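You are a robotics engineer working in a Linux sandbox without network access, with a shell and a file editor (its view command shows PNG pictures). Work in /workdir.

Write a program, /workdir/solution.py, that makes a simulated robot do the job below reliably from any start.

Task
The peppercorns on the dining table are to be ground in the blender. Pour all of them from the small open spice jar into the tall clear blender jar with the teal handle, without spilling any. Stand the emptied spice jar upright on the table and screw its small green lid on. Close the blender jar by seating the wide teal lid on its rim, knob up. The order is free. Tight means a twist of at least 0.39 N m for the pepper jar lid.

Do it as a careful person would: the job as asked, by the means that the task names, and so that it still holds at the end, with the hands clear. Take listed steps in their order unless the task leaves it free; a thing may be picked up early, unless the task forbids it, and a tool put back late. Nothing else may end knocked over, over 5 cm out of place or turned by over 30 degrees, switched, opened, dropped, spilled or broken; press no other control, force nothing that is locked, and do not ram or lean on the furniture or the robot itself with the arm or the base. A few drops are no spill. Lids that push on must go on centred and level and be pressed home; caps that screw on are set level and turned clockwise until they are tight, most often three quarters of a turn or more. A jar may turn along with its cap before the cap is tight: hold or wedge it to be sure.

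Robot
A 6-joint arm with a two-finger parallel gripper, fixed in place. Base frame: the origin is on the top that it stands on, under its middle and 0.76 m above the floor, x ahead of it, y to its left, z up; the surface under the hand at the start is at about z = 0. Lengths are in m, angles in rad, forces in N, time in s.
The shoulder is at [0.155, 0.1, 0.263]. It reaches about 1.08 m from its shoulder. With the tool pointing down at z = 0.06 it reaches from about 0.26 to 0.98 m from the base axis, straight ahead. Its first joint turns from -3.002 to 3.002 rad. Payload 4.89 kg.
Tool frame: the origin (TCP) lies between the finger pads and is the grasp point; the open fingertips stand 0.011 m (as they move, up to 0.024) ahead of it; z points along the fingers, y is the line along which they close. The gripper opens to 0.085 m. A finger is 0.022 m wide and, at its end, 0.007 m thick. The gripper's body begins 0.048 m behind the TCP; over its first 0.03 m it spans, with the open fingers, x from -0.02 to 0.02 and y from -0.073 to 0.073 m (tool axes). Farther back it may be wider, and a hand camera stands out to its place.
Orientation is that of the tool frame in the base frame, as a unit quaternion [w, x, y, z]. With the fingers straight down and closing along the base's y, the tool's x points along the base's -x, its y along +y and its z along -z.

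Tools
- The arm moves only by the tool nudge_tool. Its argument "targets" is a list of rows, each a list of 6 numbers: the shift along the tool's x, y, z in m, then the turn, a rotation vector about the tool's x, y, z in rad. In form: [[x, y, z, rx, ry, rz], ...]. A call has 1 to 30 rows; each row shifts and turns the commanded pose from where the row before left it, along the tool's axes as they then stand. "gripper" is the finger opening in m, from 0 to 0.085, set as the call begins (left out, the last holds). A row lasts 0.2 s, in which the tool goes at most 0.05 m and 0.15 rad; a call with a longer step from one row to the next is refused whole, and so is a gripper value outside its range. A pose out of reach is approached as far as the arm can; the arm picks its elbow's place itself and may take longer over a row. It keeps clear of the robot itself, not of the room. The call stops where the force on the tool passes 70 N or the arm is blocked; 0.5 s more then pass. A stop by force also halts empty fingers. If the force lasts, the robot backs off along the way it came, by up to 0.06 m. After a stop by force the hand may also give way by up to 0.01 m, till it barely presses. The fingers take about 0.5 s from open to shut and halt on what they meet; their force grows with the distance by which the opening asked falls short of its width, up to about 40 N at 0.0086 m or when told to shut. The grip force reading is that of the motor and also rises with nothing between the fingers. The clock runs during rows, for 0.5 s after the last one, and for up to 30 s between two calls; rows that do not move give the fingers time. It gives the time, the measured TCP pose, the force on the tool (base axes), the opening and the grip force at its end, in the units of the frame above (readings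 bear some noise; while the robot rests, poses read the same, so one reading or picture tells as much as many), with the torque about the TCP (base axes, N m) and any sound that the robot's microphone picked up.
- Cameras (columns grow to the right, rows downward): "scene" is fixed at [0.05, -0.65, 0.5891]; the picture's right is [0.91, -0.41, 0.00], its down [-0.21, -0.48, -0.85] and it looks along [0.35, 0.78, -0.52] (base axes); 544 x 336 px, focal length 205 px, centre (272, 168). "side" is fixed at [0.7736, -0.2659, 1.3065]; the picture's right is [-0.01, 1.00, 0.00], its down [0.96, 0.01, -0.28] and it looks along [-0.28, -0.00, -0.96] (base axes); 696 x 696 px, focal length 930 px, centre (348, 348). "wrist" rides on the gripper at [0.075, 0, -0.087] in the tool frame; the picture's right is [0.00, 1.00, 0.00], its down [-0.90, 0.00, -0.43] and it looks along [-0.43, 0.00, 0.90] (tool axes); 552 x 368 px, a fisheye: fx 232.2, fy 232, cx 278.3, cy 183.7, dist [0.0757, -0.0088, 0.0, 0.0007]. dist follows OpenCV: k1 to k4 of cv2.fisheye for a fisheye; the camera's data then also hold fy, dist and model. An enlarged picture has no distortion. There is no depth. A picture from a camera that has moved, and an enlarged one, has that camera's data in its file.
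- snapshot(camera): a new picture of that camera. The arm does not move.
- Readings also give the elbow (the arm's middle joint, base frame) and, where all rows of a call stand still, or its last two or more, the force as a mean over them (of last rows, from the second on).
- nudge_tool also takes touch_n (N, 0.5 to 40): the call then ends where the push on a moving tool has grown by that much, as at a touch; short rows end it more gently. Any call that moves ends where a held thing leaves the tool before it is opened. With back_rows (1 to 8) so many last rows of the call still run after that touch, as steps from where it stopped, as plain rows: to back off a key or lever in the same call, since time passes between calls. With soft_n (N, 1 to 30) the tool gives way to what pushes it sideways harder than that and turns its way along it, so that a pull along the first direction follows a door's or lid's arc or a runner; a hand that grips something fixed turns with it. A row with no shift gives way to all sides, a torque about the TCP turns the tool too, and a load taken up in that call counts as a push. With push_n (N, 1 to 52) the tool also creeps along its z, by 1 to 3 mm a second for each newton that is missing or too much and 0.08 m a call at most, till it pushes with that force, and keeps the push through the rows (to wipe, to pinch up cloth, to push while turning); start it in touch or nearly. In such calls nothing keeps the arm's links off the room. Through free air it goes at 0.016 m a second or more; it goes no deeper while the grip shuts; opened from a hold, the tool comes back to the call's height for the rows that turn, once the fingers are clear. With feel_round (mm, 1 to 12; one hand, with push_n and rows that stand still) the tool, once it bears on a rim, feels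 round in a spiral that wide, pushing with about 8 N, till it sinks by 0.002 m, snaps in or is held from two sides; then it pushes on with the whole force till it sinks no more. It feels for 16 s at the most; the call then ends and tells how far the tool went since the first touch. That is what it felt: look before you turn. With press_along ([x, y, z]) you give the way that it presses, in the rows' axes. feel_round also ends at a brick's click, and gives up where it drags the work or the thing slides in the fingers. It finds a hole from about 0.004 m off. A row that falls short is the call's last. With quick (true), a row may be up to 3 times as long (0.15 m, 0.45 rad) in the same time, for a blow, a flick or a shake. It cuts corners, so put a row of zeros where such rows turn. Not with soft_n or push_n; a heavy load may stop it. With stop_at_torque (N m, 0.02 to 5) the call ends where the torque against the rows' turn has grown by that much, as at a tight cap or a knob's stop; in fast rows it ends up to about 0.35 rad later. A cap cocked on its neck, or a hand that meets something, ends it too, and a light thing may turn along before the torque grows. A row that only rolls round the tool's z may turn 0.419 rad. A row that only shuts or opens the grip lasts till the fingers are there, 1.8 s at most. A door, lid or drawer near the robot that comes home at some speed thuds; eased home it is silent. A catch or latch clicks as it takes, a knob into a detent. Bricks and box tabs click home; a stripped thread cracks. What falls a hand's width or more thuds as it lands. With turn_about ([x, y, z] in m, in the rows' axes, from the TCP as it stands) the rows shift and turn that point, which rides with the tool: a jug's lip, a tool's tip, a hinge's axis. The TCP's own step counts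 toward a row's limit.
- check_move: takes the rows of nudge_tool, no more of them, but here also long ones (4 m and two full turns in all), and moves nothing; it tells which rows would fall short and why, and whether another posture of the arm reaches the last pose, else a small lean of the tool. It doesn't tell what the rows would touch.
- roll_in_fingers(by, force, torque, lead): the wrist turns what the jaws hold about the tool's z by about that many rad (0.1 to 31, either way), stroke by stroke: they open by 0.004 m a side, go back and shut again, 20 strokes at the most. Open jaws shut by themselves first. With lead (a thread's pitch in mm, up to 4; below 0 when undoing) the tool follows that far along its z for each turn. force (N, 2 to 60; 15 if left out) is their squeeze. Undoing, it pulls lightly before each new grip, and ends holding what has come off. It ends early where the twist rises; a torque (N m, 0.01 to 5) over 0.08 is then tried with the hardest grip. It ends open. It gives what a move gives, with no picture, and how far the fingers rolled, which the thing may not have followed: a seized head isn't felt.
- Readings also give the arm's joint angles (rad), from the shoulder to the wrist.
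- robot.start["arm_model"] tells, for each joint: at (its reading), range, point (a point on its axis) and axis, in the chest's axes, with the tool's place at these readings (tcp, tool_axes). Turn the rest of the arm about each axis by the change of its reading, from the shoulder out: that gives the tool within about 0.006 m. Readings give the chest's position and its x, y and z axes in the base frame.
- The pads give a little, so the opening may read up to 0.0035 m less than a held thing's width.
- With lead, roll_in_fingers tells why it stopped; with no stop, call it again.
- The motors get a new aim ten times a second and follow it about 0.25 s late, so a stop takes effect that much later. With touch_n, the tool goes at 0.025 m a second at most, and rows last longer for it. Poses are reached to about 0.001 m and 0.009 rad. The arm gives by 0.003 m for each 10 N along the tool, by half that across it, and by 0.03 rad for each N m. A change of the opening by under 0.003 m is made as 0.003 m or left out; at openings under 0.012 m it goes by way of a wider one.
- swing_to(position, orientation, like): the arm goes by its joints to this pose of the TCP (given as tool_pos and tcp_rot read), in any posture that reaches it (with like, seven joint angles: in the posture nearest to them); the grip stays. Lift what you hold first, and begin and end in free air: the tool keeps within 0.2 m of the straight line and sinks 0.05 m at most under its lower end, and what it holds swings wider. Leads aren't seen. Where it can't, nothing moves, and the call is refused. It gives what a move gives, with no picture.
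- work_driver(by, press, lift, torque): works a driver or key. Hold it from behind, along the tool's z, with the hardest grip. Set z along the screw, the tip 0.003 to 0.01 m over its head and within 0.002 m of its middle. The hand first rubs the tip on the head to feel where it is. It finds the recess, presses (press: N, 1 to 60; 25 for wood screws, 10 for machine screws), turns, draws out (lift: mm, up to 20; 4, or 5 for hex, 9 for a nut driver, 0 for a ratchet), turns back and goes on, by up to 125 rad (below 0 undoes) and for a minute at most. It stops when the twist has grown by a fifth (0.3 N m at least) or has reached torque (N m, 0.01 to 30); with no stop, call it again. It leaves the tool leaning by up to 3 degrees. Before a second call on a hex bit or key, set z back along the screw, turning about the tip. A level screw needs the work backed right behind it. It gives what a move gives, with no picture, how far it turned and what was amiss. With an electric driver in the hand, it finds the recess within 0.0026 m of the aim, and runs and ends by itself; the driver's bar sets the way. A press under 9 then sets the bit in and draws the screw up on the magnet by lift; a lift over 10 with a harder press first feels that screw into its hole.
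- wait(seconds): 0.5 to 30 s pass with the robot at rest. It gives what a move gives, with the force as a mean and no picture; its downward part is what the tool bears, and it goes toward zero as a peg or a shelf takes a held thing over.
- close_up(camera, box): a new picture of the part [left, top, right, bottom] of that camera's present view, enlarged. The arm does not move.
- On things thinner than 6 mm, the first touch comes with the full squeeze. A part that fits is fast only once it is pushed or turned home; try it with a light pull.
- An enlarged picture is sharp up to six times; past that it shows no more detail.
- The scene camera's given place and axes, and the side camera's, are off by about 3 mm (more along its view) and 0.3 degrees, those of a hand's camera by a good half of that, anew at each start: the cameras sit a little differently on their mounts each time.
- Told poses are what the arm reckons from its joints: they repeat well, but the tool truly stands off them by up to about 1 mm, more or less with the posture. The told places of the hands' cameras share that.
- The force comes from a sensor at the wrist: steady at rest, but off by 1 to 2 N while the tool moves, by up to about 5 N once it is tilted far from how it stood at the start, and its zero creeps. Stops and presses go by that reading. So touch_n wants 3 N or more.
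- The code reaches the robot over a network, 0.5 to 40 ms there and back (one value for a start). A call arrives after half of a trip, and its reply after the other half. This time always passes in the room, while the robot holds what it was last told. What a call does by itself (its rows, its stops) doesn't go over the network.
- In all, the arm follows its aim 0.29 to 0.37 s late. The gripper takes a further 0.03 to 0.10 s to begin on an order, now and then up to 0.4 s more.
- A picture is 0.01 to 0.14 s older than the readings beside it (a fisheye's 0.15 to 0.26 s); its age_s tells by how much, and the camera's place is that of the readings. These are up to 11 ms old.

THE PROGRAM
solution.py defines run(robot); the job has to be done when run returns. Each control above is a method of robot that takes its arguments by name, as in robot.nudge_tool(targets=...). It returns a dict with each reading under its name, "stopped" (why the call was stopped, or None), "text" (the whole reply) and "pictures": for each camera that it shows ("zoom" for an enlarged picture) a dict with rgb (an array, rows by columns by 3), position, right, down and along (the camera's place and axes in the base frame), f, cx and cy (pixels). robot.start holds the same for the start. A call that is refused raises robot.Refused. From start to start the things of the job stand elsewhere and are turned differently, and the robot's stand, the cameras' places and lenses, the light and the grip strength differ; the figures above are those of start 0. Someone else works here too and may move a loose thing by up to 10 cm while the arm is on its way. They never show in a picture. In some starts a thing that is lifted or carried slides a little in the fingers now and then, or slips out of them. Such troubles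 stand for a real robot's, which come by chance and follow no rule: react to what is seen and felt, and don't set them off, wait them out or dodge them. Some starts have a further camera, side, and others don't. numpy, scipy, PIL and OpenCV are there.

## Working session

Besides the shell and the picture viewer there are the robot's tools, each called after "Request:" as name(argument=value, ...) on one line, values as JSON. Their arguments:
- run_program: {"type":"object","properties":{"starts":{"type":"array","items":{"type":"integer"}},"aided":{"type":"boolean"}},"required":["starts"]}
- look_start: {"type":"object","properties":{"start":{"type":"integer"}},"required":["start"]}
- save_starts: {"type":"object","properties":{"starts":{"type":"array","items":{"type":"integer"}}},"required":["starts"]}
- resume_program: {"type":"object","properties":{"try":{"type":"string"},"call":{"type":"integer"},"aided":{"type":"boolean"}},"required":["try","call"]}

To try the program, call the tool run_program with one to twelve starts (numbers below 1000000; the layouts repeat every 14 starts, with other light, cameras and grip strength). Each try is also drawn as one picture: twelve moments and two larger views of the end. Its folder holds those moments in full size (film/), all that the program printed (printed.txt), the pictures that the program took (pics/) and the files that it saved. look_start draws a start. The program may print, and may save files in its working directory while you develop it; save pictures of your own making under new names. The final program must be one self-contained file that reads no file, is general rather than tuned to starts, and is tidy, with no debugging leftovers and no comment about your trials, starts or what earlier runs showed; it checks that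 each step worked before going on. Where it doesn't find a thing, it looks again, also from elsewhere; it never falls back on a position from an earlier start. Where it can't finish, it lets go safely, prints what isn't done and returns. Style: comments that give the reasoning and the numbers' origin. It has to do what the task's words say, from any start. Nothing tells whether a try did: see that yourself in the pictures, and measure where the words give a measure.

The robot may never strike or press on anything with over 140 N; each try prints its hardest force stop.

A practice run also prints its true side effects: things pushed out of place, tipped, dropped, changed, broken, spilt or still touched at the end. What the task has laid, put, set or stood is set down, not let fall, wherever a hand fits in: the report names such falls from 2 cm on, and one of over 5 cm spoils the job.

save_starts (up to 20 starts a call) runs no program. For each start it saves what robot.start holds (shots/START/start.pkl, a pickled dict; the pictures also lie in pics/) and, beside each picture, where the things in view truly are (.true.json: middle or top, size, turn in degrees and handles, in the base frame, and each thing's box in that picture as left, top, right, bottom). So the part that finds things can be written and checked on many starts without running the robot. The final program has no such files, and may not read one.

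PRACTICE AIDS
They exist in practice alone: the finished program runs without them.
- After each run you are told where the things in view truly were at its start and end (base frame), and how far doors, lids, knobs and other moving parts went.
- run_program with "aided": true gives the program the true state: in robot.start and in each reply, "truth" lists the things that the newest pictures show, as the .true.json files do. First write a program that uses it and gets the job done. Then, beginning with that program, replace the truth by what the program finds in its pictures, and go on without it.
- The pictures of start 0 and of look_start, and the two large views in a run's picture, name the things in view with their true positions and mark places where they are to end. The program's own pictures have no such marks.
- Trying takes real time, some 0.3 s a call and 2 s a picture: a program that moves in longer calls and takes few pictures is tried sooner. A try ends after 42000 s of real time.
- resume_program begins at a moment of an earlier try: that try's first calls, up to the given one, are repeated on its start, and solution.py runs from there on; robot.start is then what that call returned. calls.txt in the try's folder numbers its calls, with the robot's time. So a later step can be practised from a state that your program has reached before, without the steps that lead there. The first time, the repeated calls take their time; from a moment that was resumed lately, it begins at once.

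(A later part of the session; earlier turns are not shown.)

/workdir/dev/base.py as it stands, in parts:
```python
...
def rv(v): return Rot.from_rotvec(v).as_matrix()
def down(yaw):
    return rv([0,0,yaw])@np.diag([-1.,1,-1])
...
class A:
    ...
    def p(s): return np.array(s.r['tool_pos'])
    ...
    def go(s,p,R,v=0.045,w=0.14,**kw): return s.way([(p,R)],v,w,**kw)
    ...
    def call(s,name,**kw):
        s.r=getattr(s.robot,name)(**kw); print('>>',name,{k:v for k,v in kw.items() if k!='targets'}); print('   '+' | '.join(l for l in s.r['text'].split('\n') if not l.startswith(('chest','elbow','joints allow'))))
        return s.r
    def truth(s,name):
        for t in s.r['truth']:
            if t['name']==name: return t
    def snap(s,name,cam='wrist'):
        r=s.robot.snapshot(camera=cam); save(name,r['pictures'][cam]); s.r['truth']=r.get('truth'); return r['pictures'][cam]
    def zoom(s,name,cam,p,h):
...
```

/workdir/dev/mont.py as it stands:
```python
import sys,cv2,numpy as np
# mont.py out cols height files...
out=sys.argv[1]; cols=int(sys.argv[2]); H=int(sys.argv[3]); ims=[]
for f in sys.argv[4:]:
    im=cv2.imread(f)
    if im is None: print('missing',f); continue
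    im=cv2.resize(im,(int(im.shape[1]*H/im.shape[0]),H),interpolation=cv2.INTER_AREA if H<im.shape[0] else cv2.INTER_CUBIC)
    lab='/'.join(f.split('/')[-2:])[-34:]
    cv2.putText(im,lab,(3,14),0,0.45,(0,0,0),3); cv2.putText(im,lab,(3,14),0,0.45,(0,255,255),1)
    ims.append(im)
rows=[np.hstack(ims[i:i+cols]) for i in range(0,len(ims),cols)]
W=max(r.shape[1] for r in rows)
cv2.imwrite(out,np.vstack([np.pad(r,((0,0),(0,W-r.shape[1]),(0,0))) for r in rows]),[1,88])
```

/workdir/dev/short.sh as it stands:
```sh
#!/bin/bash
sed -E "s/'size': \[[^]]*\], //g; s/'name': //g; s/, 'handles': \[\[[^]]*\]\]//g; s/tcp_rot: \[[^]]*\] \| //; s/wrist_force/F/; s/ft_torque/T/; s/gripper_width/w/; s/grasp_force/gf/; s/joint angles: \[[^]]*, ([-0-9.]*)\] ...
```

View /workdir/tmp/a.jpg

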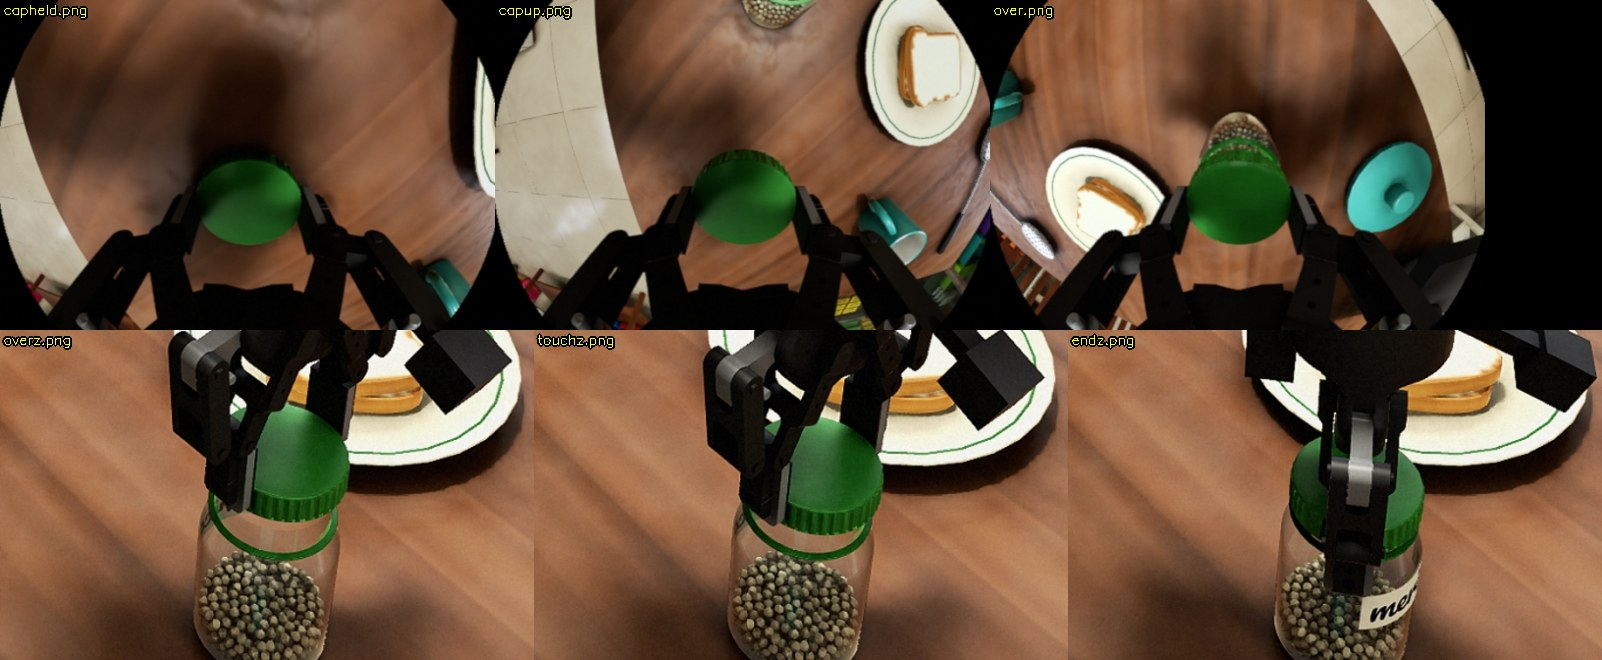

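```bash
cd /workdir && cat > dev/e4.py <<'EOF'
def st(a):
    a.r['truth']=a.robot.snapshot(camera='wrist')['truth']
    c,j=a.truth('pepper jar lid'),a.truth('pepper jar')
    print('   CAP',c and (c['centre'],c['yaw'],c['tilt'],c['foot_top_z']),'JAR',j['centre'],j['yaw'],j['tilt'],'rel',c and (c['yaw']-j['yaw'])%360)
def run(robot):
    a=A(robot); a.pics=robot.start['pictures']
    bl=np.array(a.truth('blender jar rim')['top']); jar=np.array(a.truth('pepper jar')['centre']); lid=np.array(a.truth('blender lid')['centre'])
    R=down(-0.6)
    g=np.array([lid[0],lid[1],0.049])
    a.go(g+[0,0,0.2],R,gripper=0.06); a.go(g,R,v=0.03)
    a.call('nudge_tool',targets=[[0]*6]*4,gripper=0.0)
    a.go(g+[0,0,0.22],R); a.snap('lidup'); print(a.truth('blender lid'))
    a.go([0.25,-0.4,0.45],R)
    a.go([0.25,-0.4,0.45],rv([-0.9,0.5,0])@R);a.zoom('lidz2','scene',a.p-[0,0,0.0],0.12)
    t=np.array([bl[0],bl[1],0.19+0.049+0.02]); a.go(t+[0,0,0.03],R); a.go(t,R); a.zoom('lidover','scene',bl,0.12)
    a.go(t-[0,0,0.05],R,v=0.002,touch_n=4); a.snap('lidtouch'); print(a.truth('blender lid'),a.truth('blender jar'))
    for f in (8,20,35):
        a.call('nudge_tool',targets=[[0]*6]*6,push_n=f);  a.snap('lidtouch'); print(a.truth('blender lid'),a.truth('blender jar'))
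    a.call('nudge_tool',targets=[[0]*6]*3,gripper=0.06)
    a.go(a.p+[0,0,0.12],a.R); a.snap('liddone'); print(a.truth('blender lid')); a.zoom('liddonez','scene',bl,0.12)
    R=down(-0.8)
    a.go([0.48,-0.48,0.3],R,gripper=0.085);a.go([0.48,-0.48,0.2],R); a.snap('s'); cap=np.array(a.truth('pepper jar lid')['centre']); print(a.truth('pepper jar lid'))
    g=np.array([cap[0],cap[1],0.0205])
    a.go(g+[0,0,0.05],R); a.go(g,R,v=0.01)
    a.call('nudge_tool',targets=[[0]*6]*4,gripper=0.0)
    a.go(g+[0,0,0.13],R); 
    a.go([0.3,-0.45,0.4],R); a.go([0.3,-0.45,0.4],rv([-1.1,0.9,0])@R); a.zoom('capunder','scene',a.p,0.05); a.go([0.3,-0.45,0.4],R)
    R=down(1.2)
    a.go([jar[0],jar[1],0.16],R)
    for off in ([0.002,0],[0,0.001],[-0.002,0.002],[0,0]):
        st(a); c=np.array(a.truth('pepper jar lid')['centre']); j=np.array(a.truth('pepper jar')['centre'])
        t=a.p+j-c+[*off,0]; t[2]=0.125
        a.go(t,R); a.go(t-[0,0,0.02],R,v=0.002,touch_n=3); st(a)
        a.call('nudge_tool',targets=[[0]*6]*3,push_n=8,feel_round=5); st(a)
        if off!=[0,0]:
            a.go([a.p[0],a.p[1],0.126],a.R,v=0.004); st(a)
    a.call('nudge_tool',targets=[[0,0,0,0,0,0.15]]*30,push_n=15,stop_at_torque=0.15); st(a)
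    a.call('nudge_tool',targets=[[0]*6]*3,gripper=0.085); st(a)
    j=np.array(a.truth('pepper jar')['centre'])
    a.go([a.p[0],a.p[1],0.14],a.R); a.go([a.p[0],a.p[1],0.14],rv([0,0,1.5])@a.R); a.go([j[0],j[1],0.135],a.R,gripper=0.042)
    a.go([j[0],j[1],0.11],a.R,v=0.002,touch_n=4)
    for f,tq in ((30,0.3),(50,0.4),(52,0.5),(52,0.6),(52,0.7)):
        a.call('nudge_tool',targets=[[0]*6]*8,push_n=f)
        a.call('nudge_tool',targets=[[0,0,0,0,0,0.02]]*15,push_n=f,stop_at_torque=tq); st(a)
        a.call('wait',seconds=3)
    a.zoom('tipz','scene',jar+[0,0,0.04],0.08)
    a.go(a.p+[0,0,0.1],a.R); st(a)
EOF
cat dev/base.py dev/e4.py > solution.py
```

```text
(no output)
```

Request:
run_program(starts=[2], aided=true)

```text
start 2: the program ran to its end; ended at 211 s after 96 calls; force stops 0; side effects: none; picture: runs/006_start2/film.png
truly, at the start (base frame, m): pepper jar middle [0.431, -0.342, 0.049], turned 171.0 degrees; blender jar middle [0.358, 0.029, 0.095], turned 64.0 degrees; dining table top [0.339, -0.297, 0.0], turned 135.0 degrees; blender lid middle [0.217, -0.285, 0.022], turned 68.0 degrees; blender jar rim top [0.347, 0.006, 0.19], turned 64.0 degrees
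truly, at the end (base frame, m): pepper jar middle [0.425, -0.336, 0.049], turned 101.0 degrees; blender jar middle [0.359, 0.029, 0.095], turned 64.0 degrees; dining table top [0.339, -0.297, 0.0], turned 135.0 degrees; blender lid middle [0.349, 0.005, 0.204], turned 68.0 degrees; blender jar rim top [0.348, 0.006, 0.19], turned 64.0 degrees; pepper jar lid middle [0.425, -0.336, 0.094], turned -81.0 degrees; slice of bread middle [0.615, -0.231, 0.022]; slice of bread middle [0.615, -0.232, 0.01]; melamine plate middle [0.614, -0.233, 0.012], turned 135.0 degrees; mug middle [0.751, -0.415, 0.043], turned 175.0 degrees
tool_pos: [0.4243, -0.3345, 0.1216] | tcp_rot: [0.014, 0.948, 0.318, 0.006] | wrist_force: [3.1, 5.8, 51.0] | mean force: [1.9, 5.92, 51.82] | ft_torque: [-0.15, -0.26, 0.06] | gripper_width: 0.0456 | grasp_force: 15.1 | joint angles: [-1.019, 0.304, 0.0, 2.173, 2.506, 1.567, 1.475]
>> nudge_tool {'push_n': 52, 'stop_at_torque': 0.6}
   clock: 196.1 | tool_pos: [0.4256, -0.3373, 0.1216] | tcp_rot: [0.02, 0.984, 0.177, 0.004] | wrist_force: [4.9, -2.1, 51.4] | ft_torque: [-0.51, -0.26, 0.37] | gripper_width: 0.0456 | grasp_force: 18.8 | joint angles: [-1.016, 0.309, 0.0, 2.169, 2.517, 1.576, 1.77]
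   CAP ([0.429, -0.34, 0.094], -63.0, 0, [0.087, 0.102]) JAR [0.429, -0.34, 0.049] 116.0 0 rel 181.0
>> wait {'seconds': 3}
   clock: 199.6 | tool_pos: [0.4254, -0.3372, 0.1216] | tcp_rot: [0.019, 0.985, 0.174, 0.005] | wrist_force: [4.6, -2.0, 51.5] | mean force: [4.74, -2.05, 51.4] | ft_torque: [-0.48, -0.24, 0.09] | gripper_width: 0.0456 | grasp_force: 18.6 | joint angles: [-1.016, 0.309, 0.0, 2.169, 2.517, 1.576, 1.778]
>> nudge_tool {'push_n': 52}
   clock: 201.8 | tool_pos: [0.4253, -0.3371, 0.1216] | tcp_rot: [0.019, 0.985, 0.173, 0.005] | wrist_force: [4.8, -0.9, 54.1] | mean force: [4.83, -1.59, 52.14] | ft_torque: [-0.49, -0.27, 0.05] | gripper_width: 0.0456 | grasp_force: 19.0 | joint angles: [-1.016, 0.307, 0.0, 2.171, 2.519, 1.576, 1.778]
>> nudge_tool {'push_n': 52, 'stop_at_torque': 0.7}
   clock: 207.0 | tool_pos: [0.4242, -0.3384, 0.1214] | tcp_rot: [0.02, 0.999, 0.028, 0.005] | wrist_force: [2.1, -2.5, 51.6] | ft_torque: [-0.48, 0.12, 0.51] | gripper_width: 0.0456 | grasp_force: 18.1 | joint angles: [-1.016, 0.309, 0.0, 2.171, 2.519, 1.583, 2.07]
   CAP ([0.427, -0.342, 0.094], -80.0, 0, [0.087, 0.102]) JAR [0.427, -0.342, 0.049] 102.0 0 rel 178.0
>> wait {'seconds': 3}
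   clock: 210.5 | tool_pos: [0.4241, -0.3385, 0.1215] | tcp_rot: [0.019, 1.0, 0.023, 0.006] | wrist_force: [2.2, -2.5, 51.9] | mean force: [2.31, -2.63, 51.94] | ft_torque: [-0.51, 0.12, 0.12] | gripper_width: 0.0453 | grasp_force: 17.8 | joint angles: [-1.018, 0.309, 0.0, 2.169, 2.515, 1.58, 2.079]
t=211.4 aim [ 0.4241 -0.3385  0.2215] err mm [ -2.    3.3 -47.2] rot [ 0.032  0.013 -0.004] F [-0.2, 0.1, 0.1] T [-0.01, -0.04, -0.02] w 0.0423 q [-1.019, 0.199, 0.0, 2.112, 2.316, 1.574, 2.08] stopped in row 3: the held thing left the tool; the commanded pose is now the measured one
   CAP ([0.425, -0.336, 0.094], -81.0, 0, [0.087, 0.102]) JAR [0.425, -0.336, 0.049] 101.0 0 rel 178.0
```

```bash
cd /workdir/runs/006_start2; /workdir/dev/short.sh printed.txt | cut -c1-400; python3 /workdir/dev/mont.py /workdir/tmp/a.jpg 3 330 lidup.png lidz2.png lidover.png liddonez.png capunder.png tipz.png
```

```text
t=2.2 aim [ 0.217 -0.285  0.249] err mm [ 0.1 -0.1 -0.4] rot [ 0.001 -0.003 -0.001] F [0.3, -0.2, 0.7] T [0.03, 0.05, 0.01] w 0.0603 None
t=4.2 aim [ 0.217 -0.285  0.049] err mm [-0.6 -0.2  0.4] rot [0.001 0.004 0.001] F [0.1, -0.2, 1.1] T [0.03, 0.01, 0.02] w 0.0603 None
>> nudge_tool {'gripper': 0.0}
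   clock: 5.8 | tool_pos: [0.2162, -0.285, 0.0492] | F: [0.2, 0.0, 0.5] | mean force: [0.08, 0.01, 0.98] | T: [-0.04, 0.03, 0.02] | w: 0.0351 | gf: 34.1 | q7 -0.892
t=7.4 aim [ 0.217 -0.285  0.269] err mm [ 0.4  0.2 -0.4] rot [0.001 0.004 0.001] F [0.0, -0.2, -0.9] T [0.03, 0.0, -0.01] w 0.0351 None
{'blender lid',  [0.218, -0.285, 0.241], 'yaw': 68.0, 'tilt': 0, z: [0.22, 0.263]}
t=9.2 aim [ 0.25 -0.4   0.45] err mm [-0.1  0.4  1.7] rot [-0.003 -0.001  0.001] F [0.1, 0.0, -1.0] T [-0.02, 0.01, 0.01] w 0.0351 None
t=11.3 aim [ 0.25 -0.4   0.45] err mm [-1.1  0.8 -0.1] rot [-0.002 -0.005 -0.004] F [0.7, 0.1, -2.5] T [-0.28, 0.14, -0.03] w 0.0351 None
t=14.1 aim [0.347 0.006 0.289] err mm [-0.7 -0.5  0.4] rot [ 0.001  0.004 -0.001] F [-0.3, -0.2, -0.3] T [0.03, -0.06, 0.02] w 0.0351 None
t=14.9 aim [0.347 0.006 0.259] err mm [ 0.2  0.2 -0.5] rot [ 0.001  0.002 -0.001] F [-0.2, -0.4, -0.2] T [0.07, -0.04, 0.02] w 0.0351 None
t=18.6 aim [0.347 0.006 0.209] err mm [ 0.8 -0.2 22.1] rot [-0.001  0.003 -0.001] F [0.1, -0.2, 0.2] T [0.04, -0.01, 0.02] w 0.0351 stopped in row 16: the force on the tool changed by as much as was asked; the commanded pose now lies on the row's line, as far along as the tool got
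{'blender lid',  [0.348, 0.005, 0.204], 'yaw': 68.0, 'tilt': 0, z: [0.182, 0.225]} {'blender jar',  [0.358, 0.029, 0.095], 'yaw': 64.0, 'tilt': 0, z: [0.0, 0.19]}
>> nudge_tool {'push_n': 8}
   clock: 20.4 | tool_pos: [0.3479, 0.006, 0.231] | F: [-0.7, 1.5, 9.2] | mean force: [-0.54, -0.09, 6.85] | T: [-0.3, 0.34, 0.02] | w: 0.0351 | gf: 32.9 | q7 0.138
{'blender lid',  [0.349, 0.006, 0.204], 'yaw': 68.0, 'tilt': 0, z: [0.182, 0.225]} {'blender jar',  [0.359, 0.029, 0.095], 'yaw': 64.0, 'tilt': 0, z: [0.0, 0.19]}
>> nudge_tool {'push_n': 20}
   clock: 22.2 | tool_pos: [0.3481, 0.0059, 0.2309] | F: [-2.2, 0.6, 20.2] | mean force: [-1.49, 0.32, 18.14] | T: [-0.21, 0.15, -0.02] | w: 0.0351 | gf: 33.7 | q7 0.138
{'blender lid',  [0.349, 0.005, 0.204], 'yaw': 68.0, 'tilt': 0, z: [0.182, 0.225]} {'blender jar',  [0.359, 0.029, 0.095], 'yaw': 64.0, 'tilt': 0, z: [0.0, 0.19]}
>> nudge_tool {'push_n': 35}
   clock: 24.1 | tool_pos: [0.3482, 0.0058, 0.2307] | F: [-3.1, 4.4, 33.4] | mean force: [-3.54, 3.77, 32.33] | T: [0.04, 0.1, 0.06] | w: 0.0351 | gf: 33.5 | q7 0.136
{'blender lid',  [0.349, 0.005, 0.204], 'yaw': 68.0, 'tilt': 0, z: [0.182, 0.225]} {'blender jar',  [0.359, 0.029, 0.095], 'yaw': 64.0, 'tilt': 0, z: [0.0, 0.19]}
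>> nudge_tool {'gripper': 0.06}
   clock: 26.4 | tool_pos: [0.3481, 0.0059, 0.2307] | F: [-0.2, -0.2, 0.1] | mean force: [-0.07, -0.2, 0.36] | T: [0.04, -0.03, 0.02] | w: 0.06 | gf: 0.1 | q7 0.136
t=27.6 aim [0.3481 0.0059 0.3507] err mm [ -0.3  -0.1 -12.3] rot [-0.001 -0.002  0.   ] F [0.1, -0.3, 0.1] T [0.05, 0.02, 0.0] w 0.06 None
{'blender lid',  [0.349, 0.005, 0.204], 'yaw': 68.0, 'tilt': 0, z: [0.182, 0.225]}
t=30.8 aim [ 0.48 -0.48  0.3 ] err mm [-0.5 -0.5 -1.8] rot [0.006 0.004 0.003] F [-0.4, 0.1, -0.2] T [0.0, -0.05, 0.01] w 0.0849 None
t=32.0 aim [ 0.48 -0.48  0.2 ] err mm [-0.3  0.   0.1] rot [-0.003  0.003 -0.006] F [0.4, -0.3, 0.0] T [0.05, 0.06, 0.01] w 0.0849 None
{'pepper jar lid',  [0.516, -0.474, 0.008], 'yaw': 135.0, 'tilt': 0, z: [0.0, 0.015]}
t=33.2 aim [ 0.516  -0.474   0.0705] err mm [ 0.5 -0.1  0.2] rot [ 0.006 -0.002  0.001] F [0.1, 0.0, 1.1] T [0.0, 0.01, 0.02] w 0.0849 None
t=35.0 aim [ 0.516  -0.474   0.0205] err mm [0.2 0.  0.2] rot [-0.004  0.002  0.001] F [0.2, -0.1, 0.4] T [0.02, 0.02, 0.02] w 0.0849 None
>> nudge_tool {'gripper': 0.0}
   clock: 36.6 | tool_pos: [0.5163, -0.4741, 0.0212] | F: [-0.1, -0.7, 2.8] | mean force: [0.08, -0.16, 1.9] | T: [0.14, 0.03, 0.01] | w: 0.0621 | gf: 33.4 | q7 -0.209
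t=37.8 aim [ 0.516  -0.474   0.1505] err mm [-0.7  0.2  0. ] rot [-0.004  0.002  0.001] F [0.0, -0.1, -0.8] T [0.02, -0.01, 0.01] w 0.0621 None
t=40.0 aim [ 0.3  -0.45  0.4 ] err mm [-1.2 -0.4 -1.9] rot [ 0.005 -0.004  0.001] F [-0.4, -0.4, -0.4] T [0.06, -0.05, 0.01] w 0.0621 None
t=42.9 aim [ 0.3  -0.45  0.4 ] err mm [0.3 0.5 1.1] rot [-0.003  0.001 -0.   ] F [0.8, 0.7, -2.4] T [-0.37, 0.2, 0.05] w 0.0621 None
t=45.7 aim [ 0.3  -0.45  0.4 ] err mm [ 0.5 -0.7 -0.2] rot [ 0.002 -0.005 -0.001] F [-0.1, -0.2, -0.7] T [0.02, -0.01, 0.01] w 0.0621 None
t=49.3 aim [ 0.431 -0.342  0.16 ] err mm [-1.2 -0.3 -1.1] rot [-0.001  0.004  0.003] F [0.2, 0.0, 0.3] T [0.0, 0.01, 0.01] w 0.0621 None
   CAP ([0.429, -0.343, 0.145], -110.0, 0, [0.137, 0.153]) JAR [0.431, -0.342, 0.049] 171.0 0 rel 79.0
t=50.1 aim [ 0.4338 -0.3413  0.125 ] err mm [0.2 0.3 0. ] rot [-0.002  0.003  0.001] F [0.0, 0.5, 0.4] T [-0.07, 0.0, 0.01] w 0.0621 None
t=51.8 aim [ 0.4338 -0.3413  0.105 ] err mm [-0.2  0.3 14. ] rot [-0.001  0.004 -0.009] F [0.3, -0.1, 0.8] T [0.03, 0.04, 0.02] w 0.0621 stopped in row 6: the force on the tool changed by as much as was asked; the commanded pose now lies on the row's line, as far along as the tool got
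   CAP ([0.433, -0.342, 0.106], -111.0, 0, [0.098, 0.113]) JAR [0.431, -0.342, 0.049] 171.0 0 rel 78.0
>> nudge_tool {'push_n': 8, 'feel_round': 5}
   clock: 69.0 | tool_pos: [0.4356, -0.3329, 0.119] | F: [1.1, -1.1, 7.2] | mean force: [0.07, -0.26, 8.0] | T: [-0.04, 0.12, 0.03] | w: 0.0621 | gf: 34.2 | q7 -2.192 | the tool went since the first touch: [0.0021, 0.0084, 0.0]
   CAP ([0.435, -0.334, 0.105], -110.0, 1, [0.097, 0.114]) JAR [0.432, -0.335, 0.049] 174.0 1 rel 76.0
t=70.0 aim [ 0.4356 -0.3329  0.126 ] err mm [ 0.2  1.3 -3.6] rot [0. 0. 0.] F [-0.1, -0.2, -0.4] T [0.03, 0.0, 0.01] w 0.0621 None
   CAP ([0.436, -0.333, 0.109], -110.0, 1, [0.101, 0.118]) JAR [0.433, -0.335, 0.049] 174.0 0 rel 76.0
   CAP ([0.436, -0.333, 0.109], -110.0, 1, [0.101, 0.118]) JAR [0.433, -0.335, 0.049] 174.0 0 rel 76.0
t=70.8 aim [ 0.4328 -0.3326  0.125 ] err mm [-0.2  0.1  0.8] rot [ 0.003 -0.001  0.003] F [0.6, 0.2, -0.7] T [-0.01, 0.09, 0.0] w 0.0621 None
t=73.3 aim [ 0.4328 -0.3326  0.105 ] err mm [-0.5  0.   5.7] rot [ 0.003 -0.001  0.003] F [0.2, -0.4, 0.6] T [0.08, 0.05, 0.02] w 0.0621 stopped in row 10: the force on the tool changed by as much as was asked; the commanded pose now lies on the row's line, as far along as the tool got
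   CAP ([0.432, -0.334, 0.097], -110.0, 1, [0.089, 0.105]) JAR [0.432, -0.334, 0.049] 174.0 1 rel 76.0
>> nudge_tool {'push_n': 8, 'feel_round': 5}
   clock: 90.5 | tool_pos: [0.429, -0.3365, 0.11] | F: [1.9, -2.4, 7.6] | mean force: [-0.17, -0.01, 7.88] | T: [-0.07, -0.18, -0.02] | w: 0.0621 | gf: 33.9 | q7 -2.215 | the tool went since the first touch: [-0.0035, -0.0038, -0.0006]
   CAP ([0.429, -0.338, 0.097], -111.0, 1, [0.089, 0.105]) JAR [0.429, -0.338, 0.049] 175.0 1 rel 74.0
t=91.9 aim [ 0.429  -0.3365  0.126 ] err mm [-1.4  1.  -3.2] rot [0.007 0.007 0.   ] F [0.0, -0.4, -1.2] T [0.06, 0.0, -0.01] w 0.0621 None
   CAP ([0.427, -0.337, 0.11], -111.0, 0, [0.102, 0.118]) JAR [0.427, -0.337, 0.062] 175.0 0 rel 74.0
   CAP ([0.427, -0.337, 0.11], -111.0, 0, [0.102, 0.118]) JAR [0.427, -0.337, 0.062] 175.0 0 rel 74.0
t=92.7 aim [ 0.4256 -0.3335  0.125 ] err mm [-0.   0.5 -0.2] rot [ 0.002 -0.003  0.001] F [0.2, -0.5, -1.3] T [0.07, 0.02, 0.0] w 0.0621 None
t=95.2 aim [ 0.4256 -0.3335  0.105 ] err mm [-0.2 -0.7  5.2] rot [-0.005  0.004  0.001] F [0.4, 0.0, -0.2] T [0.0, 0.06, 0.02] w 0.0621 stopped in row 10: the force on the tool changed by as much as was asked; the commanded pose now lies on the row's line, as far along as the tool got
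   CAP ([0.425, -0.335, 0.097], -111.0, 1, [0.089, 0.105]) JAR [0.425, -0.336, 0.049] 175.0 1 rel 74.0
>> nudge_tool {'push_n': 8, 'feel_round': 5}
   clock: 112.4 | tool_pos: [0.424, -0.329, 0.1091] | F: [-2.6, -1.4, 6.5] | mean force: [-0.32, -0.32, 7.02] | T: [0.04, 0.06, 0.03] | w: 0.0621 | gf: 33.6 | q7 -2.208 | the tool went since the first touch: [-0.0013, 0.0053, -0.001]
   CAP ([0.424, -0.331, 0.097], -111.0, 1, [0.089, 0.105]) JAR [0.423, -0.331, 0.049] 178.0 1 rel 71.0
t=114.0 aim [ 0.424 -0.329  0.126] err mm [-0.2  0.4 -2.8] rot [0. 0. 0.] F [-0.2, 0.0, -0.7] T [0.01, -0.03, 0.0] w 0.0621 None
   CAP ([0.423, -0.33, 0.112], -111.0, 1, [0.104, 0.12]) JAR [0.423, -0.33, 0.064] 178.0 1 rel 71.0
   CAP ([0.423, -0.33, 0.112], -111.0, 1, [0.104, 0.12]) JAR [0.423, -0.33, 0.064] 178.0 1 rel 71.0
t=114.8 aim [ 0.4238 -0.3286  0.125 ] err mm [-0.1  0.1  0.1] rot [0.002 0.001 0.001] F [-0.2, -0.4, -1.3] T [0.06, -0.03, -0.01] w 0.0621 None
t=117.6 aim [ 0.4238 -0.3286  0.105 ] err mm [-0.2 -0.1  4. ] rot [-0.004 -0.005 -0.009] F [-0.5, 0.1, 0.7] T [-0.02, -0.09, 0.02] w 0.0621 stopped in row 11: the force on the tool changed by as much as was asked; the commanded pose now lies on the row's line, as far along as the tool got
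   CAP ([0.424, -0.33, 0.097], -111.0, 0, [0.089, 0.105]) JAR [0.424, -0.33, 0.049] 177.0 0 rel 72.0
>> nudge_tool {'push_n': 8, 'feel_round': 5}
   clock: 134.8 | tool_pos: [0.4188, -0.3311, 0.1086] | F: [0.9, -2.9, 8.0] | mean force: [-0.12, -0.2, 7.21] | T: [-0.02, -0.1, 0.01] | w: 0.0621 | gf: 34.3 | q7 -2.217 | the tool went since the first touch: [-0.0052, -0.002, -0.0001]
   CAP ([0.419, -0.333, 0.097], -111.0, 1, [0.089, 0.105]) JAR [0.419, -0.333, 0.049] 178.0 1 rel 71.0
>> nudge_tool {'push_n': 15, 'stop_at_torque': 0.15}
   clock: 144.6 | tool_pos: [0.4179, -0.3294, 0.1057] | F: [-0.6, 1.8, 14.2] | T: [0.29, 0.28, 0.08] | w: 0.0621 | gf: 34.1 | q7 2.276
   CAP ([0.419, -0.33, 0.094], -8.0, 0, [0.087, 0.102]) JAR [0.419, -0.33, 0.049] 158.0 0 rel 194.0
>> nudge_tool {'gripper': 0.085}
   clock: 146.8 | tool_pos: [0.4179, -0.3293, 0.1057] | F: [0.2, -0.1, 0.1] | mean force: [0.16, -0.02, 0.22] | T: [0.03, 0.02, 0.01] | w: 0.0852 | gf: 0.0 | q7 2.276
   CAP ([0.419, -0.33, 0.094], -8.0, 0, [0.087, 0.102]) JAR [0.419, -0.33, 0.049] 158.0 0 rel 194.0
t=147.6 aim [ 0.4179 -0.3293  0.14  ] err mm [ 0.6 -0.3 -5.5] rot [0. 0. 0.] F [-0.6, -0.1, -0.5] T [0.02, -0.09, 0.0] w 0.0852 None
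t=150.4 aim [ 0.4185 -0.3296  0.14  ] err mm [-0.4  0.4  0.5] rot [-0.001 -0.005 -0.005] F [-0.1, 0.0, -0.2] T [-0.01, -0.01, -0.01] w 0.0852 None
t=151.8 aim [ 0.419 -0.33   0.135] err mm [ 0.  -0.2  0.1] rot [0. 0. 0.] F [-0.2, 0.0, -0.2] T [0.0, -0.03, 0.01] w 0.042 None
t=154.0 aim [ 0.419 -0.33   0.11 ] err mm [ 0.3 -0.3 13.7] rot [0. 0. 0.] F [-0.2, -0.1, 1.2] T [0.02, -0.03, 0.02] w 0.042 stopped in row 8: the force on the tool changed by as much as was asked; the commanded pose now lies on the row's line, as far along as the tool got
>> nudge_tool {'push_n': 30}
   clock: 156.2 | tool_pos: [0.4201, -0.3309, 0.123] | F: [-3.4, 7.4, 36.8] | mean force: [-2.27, 5.31, 25.58] | T: [0.28, 0.07, 0.01] | w: 0.042 | gf: 18.4 | q7 0.785
>> nudge_tool {'push_n': 30, 'stop_at_torque': 0.3}
   clock: 163.7 | tool_pos: [0.4204, -0.332, 0.1217] | F: [-1.9, 1.2, 29.3] | T: [0.07, -0.03, 0.27] | w: 0.0456 | gf: 10.0 | q7 1.08
   CAP ([0.422, -0.331, 0.094], -24.0, 0, [0.087, 0.102]) JAR [0.422, -0.331, 0.049] 150.0 0 rel 186.0
>> wait {'seconds': 3}
   clock: 167.2 | tool_pos: [0.4201, -0.3318, 0.1225] | F: [-2.1, 1.9, 29.6] | mean force: [-2.08, 1.79, 29.45] | T: [0.12, 0.03, 0.02] | w: 0.042 | gf: 7.2 | q7 1.08
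>> nudge_tool {'push_n': 50}
   clock: 169.4 | tool_pos: [0.4207, -0.3323, 0.1213] | F: [-3.7, 5.5, 49.3] | mean force: [-3.49, 5.22, 46.93] | T: [0.28, 0.17, 0.01] | w: 0.0468 | gf: 16.2 | q7 1.082
>> nudge_tool {'push_n': 50, 'stop_at_torque': 0.4}
   clock: 172.1 | tool_pos: [0.4213, -0.3328, 0.1233] | F: [-0.5, 0.3, 8.1] | T: [-0.03, -0.07, 0.03] | w: 0.0411 | gf: 0.1 | q7 1.176 | stopped in row 7: the torque grew by the amount asked; the commanded pose is now the measured one
   CAP ([0.423, -0.332, 0.094], -30.0, 0, [0.087, 0.102]) JAR [0.423, -0.332, 0.049] 148.0 0 rel 182.0
>> wait {'seconds': 3}
   clock: 175.6 | tool_pos: [0.4212, -0.3328, 0.1233] | F: [-0.3, 0.7, 8.1] | mean force: [-0.31, 0.68, 7.98] | T: [-0.02, -0.04, 0.02] | w: 0.0411 | gf: 0.6 | q7 1.178
>> nudge_tool {'push_n': 52}
   clock: 178.4 | tool_pos: [0.4223, -0.3338, 0.1224] | F: [-2.0, 8.0, 51.8] | mean force: [-2.4, 7.21, 44.83] | T: [0.46, 0.46, -0.02] | w: 0.0435 | gf: 13.9 | q7 1.178
>> nudge_tool {'push_n': 52, 'stop_at_torque': 0.5}
   clock: 184.8 | tool_pos: [0.4249, -0.3348, 0.1218] | F: [4.3, 7.5, 51.6] | T: [-0.04, -0.23, 0.25] | w: 0.0459 | gf: 16.1 | q7 1.466
   CAP ([0.428, -0.335, 0.094], -46.0, 0, [0.087, 0.102]) JAR [0.428, -0.335, 0.049] 132.0 0 rel 182.0
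>> wait {'seconds': 3}
   clock: 188.3 | tool_pos: [0.4244, -0.3345, 0.1218] | F: [2.4, 5.6, 51.0] | mean force: [3.0, 6.27, 51.27] | T: [-0.07, -0.27, 0.1] | w: 0.0459 | gf: 15.9 | q7 1.475
>> nudge_tool {'push_n': 52}
   clock: 190.5 | tool_pos: [0.4243, -0.3345, 0.1216] | F: [3.1, 5.8, 51.0] | mean force: [1.9, 5.92, 51.82] | T: [-0.15, -0.26, 0.06] | w: 0.0456 | gf: 15.1 | q7 1.475
>> nudge_tool {'push_n': 52, 'stop_at_torque': 0.6}
   clock: 196.1 | tool_pos: [0.4256, -0.3373, 0.1216] | F: [4.9, -2.1, 51.4] | T: [-0.51, -0.26, 0.37] | w: 0.0456 | gf: 18.8 | q7 1.77
   CAP ([0.429, -0.34, 0.094], -63.0, 0, [0.087, 0.102]) JAR [0.429, -0.34, 0.049] 116.0 0 rel 181.0
>> wait {'seconds': 3}
   clock: 199.6 | tool_pos: [0.4254, -0.3372, 0.1216] | F: [4.6, -2.0, 51.5] | mean force: [4.74, -2.05, 51.4] | T: [-0.48, -0.24, 0.09] | w: 0.0456 | gf: 18.6 | q7 1.778
>> nudge_tool {'push_n': 52}
   clock: 201.8 | tool_pos: [0.4253, -0.3371, 0.1216] | F: [4.8, -0.9, 54.1] | mean force: [4.83, -1.59, 52.14] | T: [-0.49, -0.27, 0.05] | w: 0.0456 | gf: 19.0 | q7 1.778
>> nudge_tool {'push_n': 52, 'stop_at_torque': 0.7}
   clock: 207.0 | tool_pos: [0.4242, -0.3384, 0.1214] | F: [2.1, -2.5, 51.6] | T: [-0.48, 0.12, 0.51] | w: 0.0456 | gf: 18.1 | q7 2.07
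   CAP ([0.427, -0.342, 0.094], -80.0, 0, [0.087, 0.102]) JAR [0.427, -0.342, 0.049] 102.0 0 rel 178.0
>> wait {'seconds': 3}
   clock: 210.5 | tool_pos: [0.4241, -0.3385, 0.1215] | F: [2.2, -2.5, 51.9] | mean force: [2.31, -2.63, 51.94] | T: [-0.51, 0.12, 0.12] | w: 0.0453 | gf: 17.8 | q7 2.079
t=211.4 aim [ 0.4241 -0.3385  0.2215] err mm [ -2.    3.3 -47.2] rot [ 0.032  0.013 -0.004] F [-0.2, 0.1, 0.1] T [-0.01, -0.04, -0.02] w 0.0423 stopped in row 3: the held thing left the tool; the commanded pose is now the measured one
   CAP ([0.425, -0.336, 0.094], -81.0, 0, [0.087, 0.102]) JAR [0.425, -0.336, 0.049] 101.0 0 rel 178.0
```

View /workdir/tmp/a.jpg

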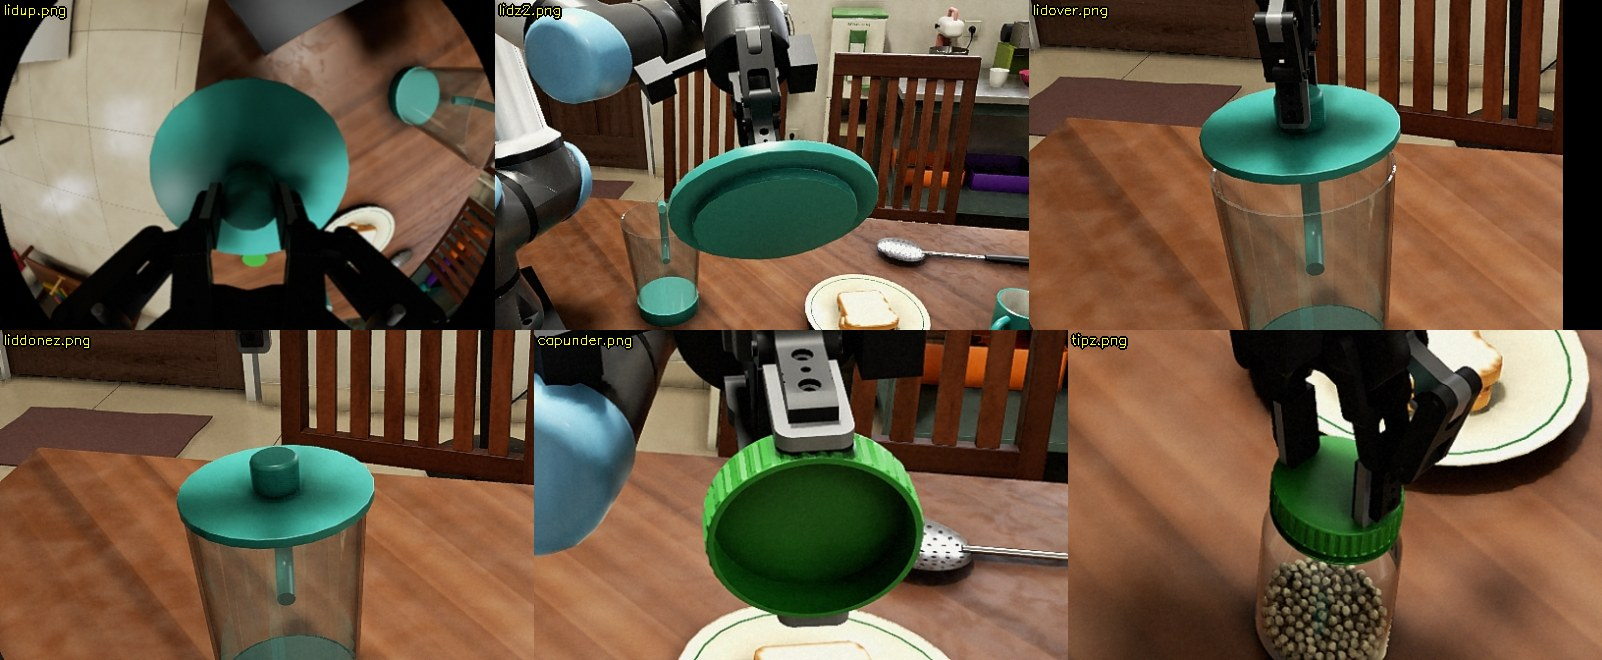

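```bash
cd /workdir && cat > dev/plate.py <<'EOF'
import pickle,numpy as np,cv2
def proj(pic,P):
    d=np.array(P,float)-pic['position']; z=d@pic['along']
    return np.stack([pic['cx']+pic['f']*(d@pic['right'])/z,pic['cy']+pic['f']*(d@pic['down'])/z],-1)
x0,x1,y0,y1,z0,z1=-0.13,0.17,-0.2,0.1,0.06,0.1
import sys
x0,x1,y0,y1,z0,z1,px,py=map(float,sys.argv[1:9])
ims=[]
for s,c in ((2,'side'),(11,'side'),(1,'side'),(3,'side'),(0,'scene'),(13,'scene')):
    pic=pickle.load(open(f'shots/{s}/start.pkl','rb'))['pictures'][c]
    im=cv2.resize((255*(pic['rgb'][:,:,::-1]/255.)**0.6).astype(np.uint8),None,fx=2,fy=2)
    for z in (z0,z1):
        q=proj(pic,[[x0,y0,z],[x1,y0,z],[x1,y1,z],[x0,y1,z]])*2
        cv2.polylines(im,[q.astype(np.int32)],True,(0,255,255) if z==z1 else (0,0,255),1)
    q=proj(pic,[[px,py,z1],[px,py,0.6]])*2; cv2.polylines(im,[q.astype(np.int32)],False,(0,255,0),1)
    u,v=(proj(pic,[0.02,-0.05,0.1])*2).astype(int)
    im=np.pad(im,((300,300),(300,300),(0,0)))
    ims.append(im[v+300-250:v+300+250,u+300-270:u+300+270])
cv2.imwrite('tmp/a.jpg',np.vstack([np.hstack(ims[:3]),np.hstack(ims[3:])]))
EOF
python3 dev/plate.py -0.13 0.17 -0.2 0.1 0.07 0.1 -0.08 -0.15
```

```text
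(no output)
```

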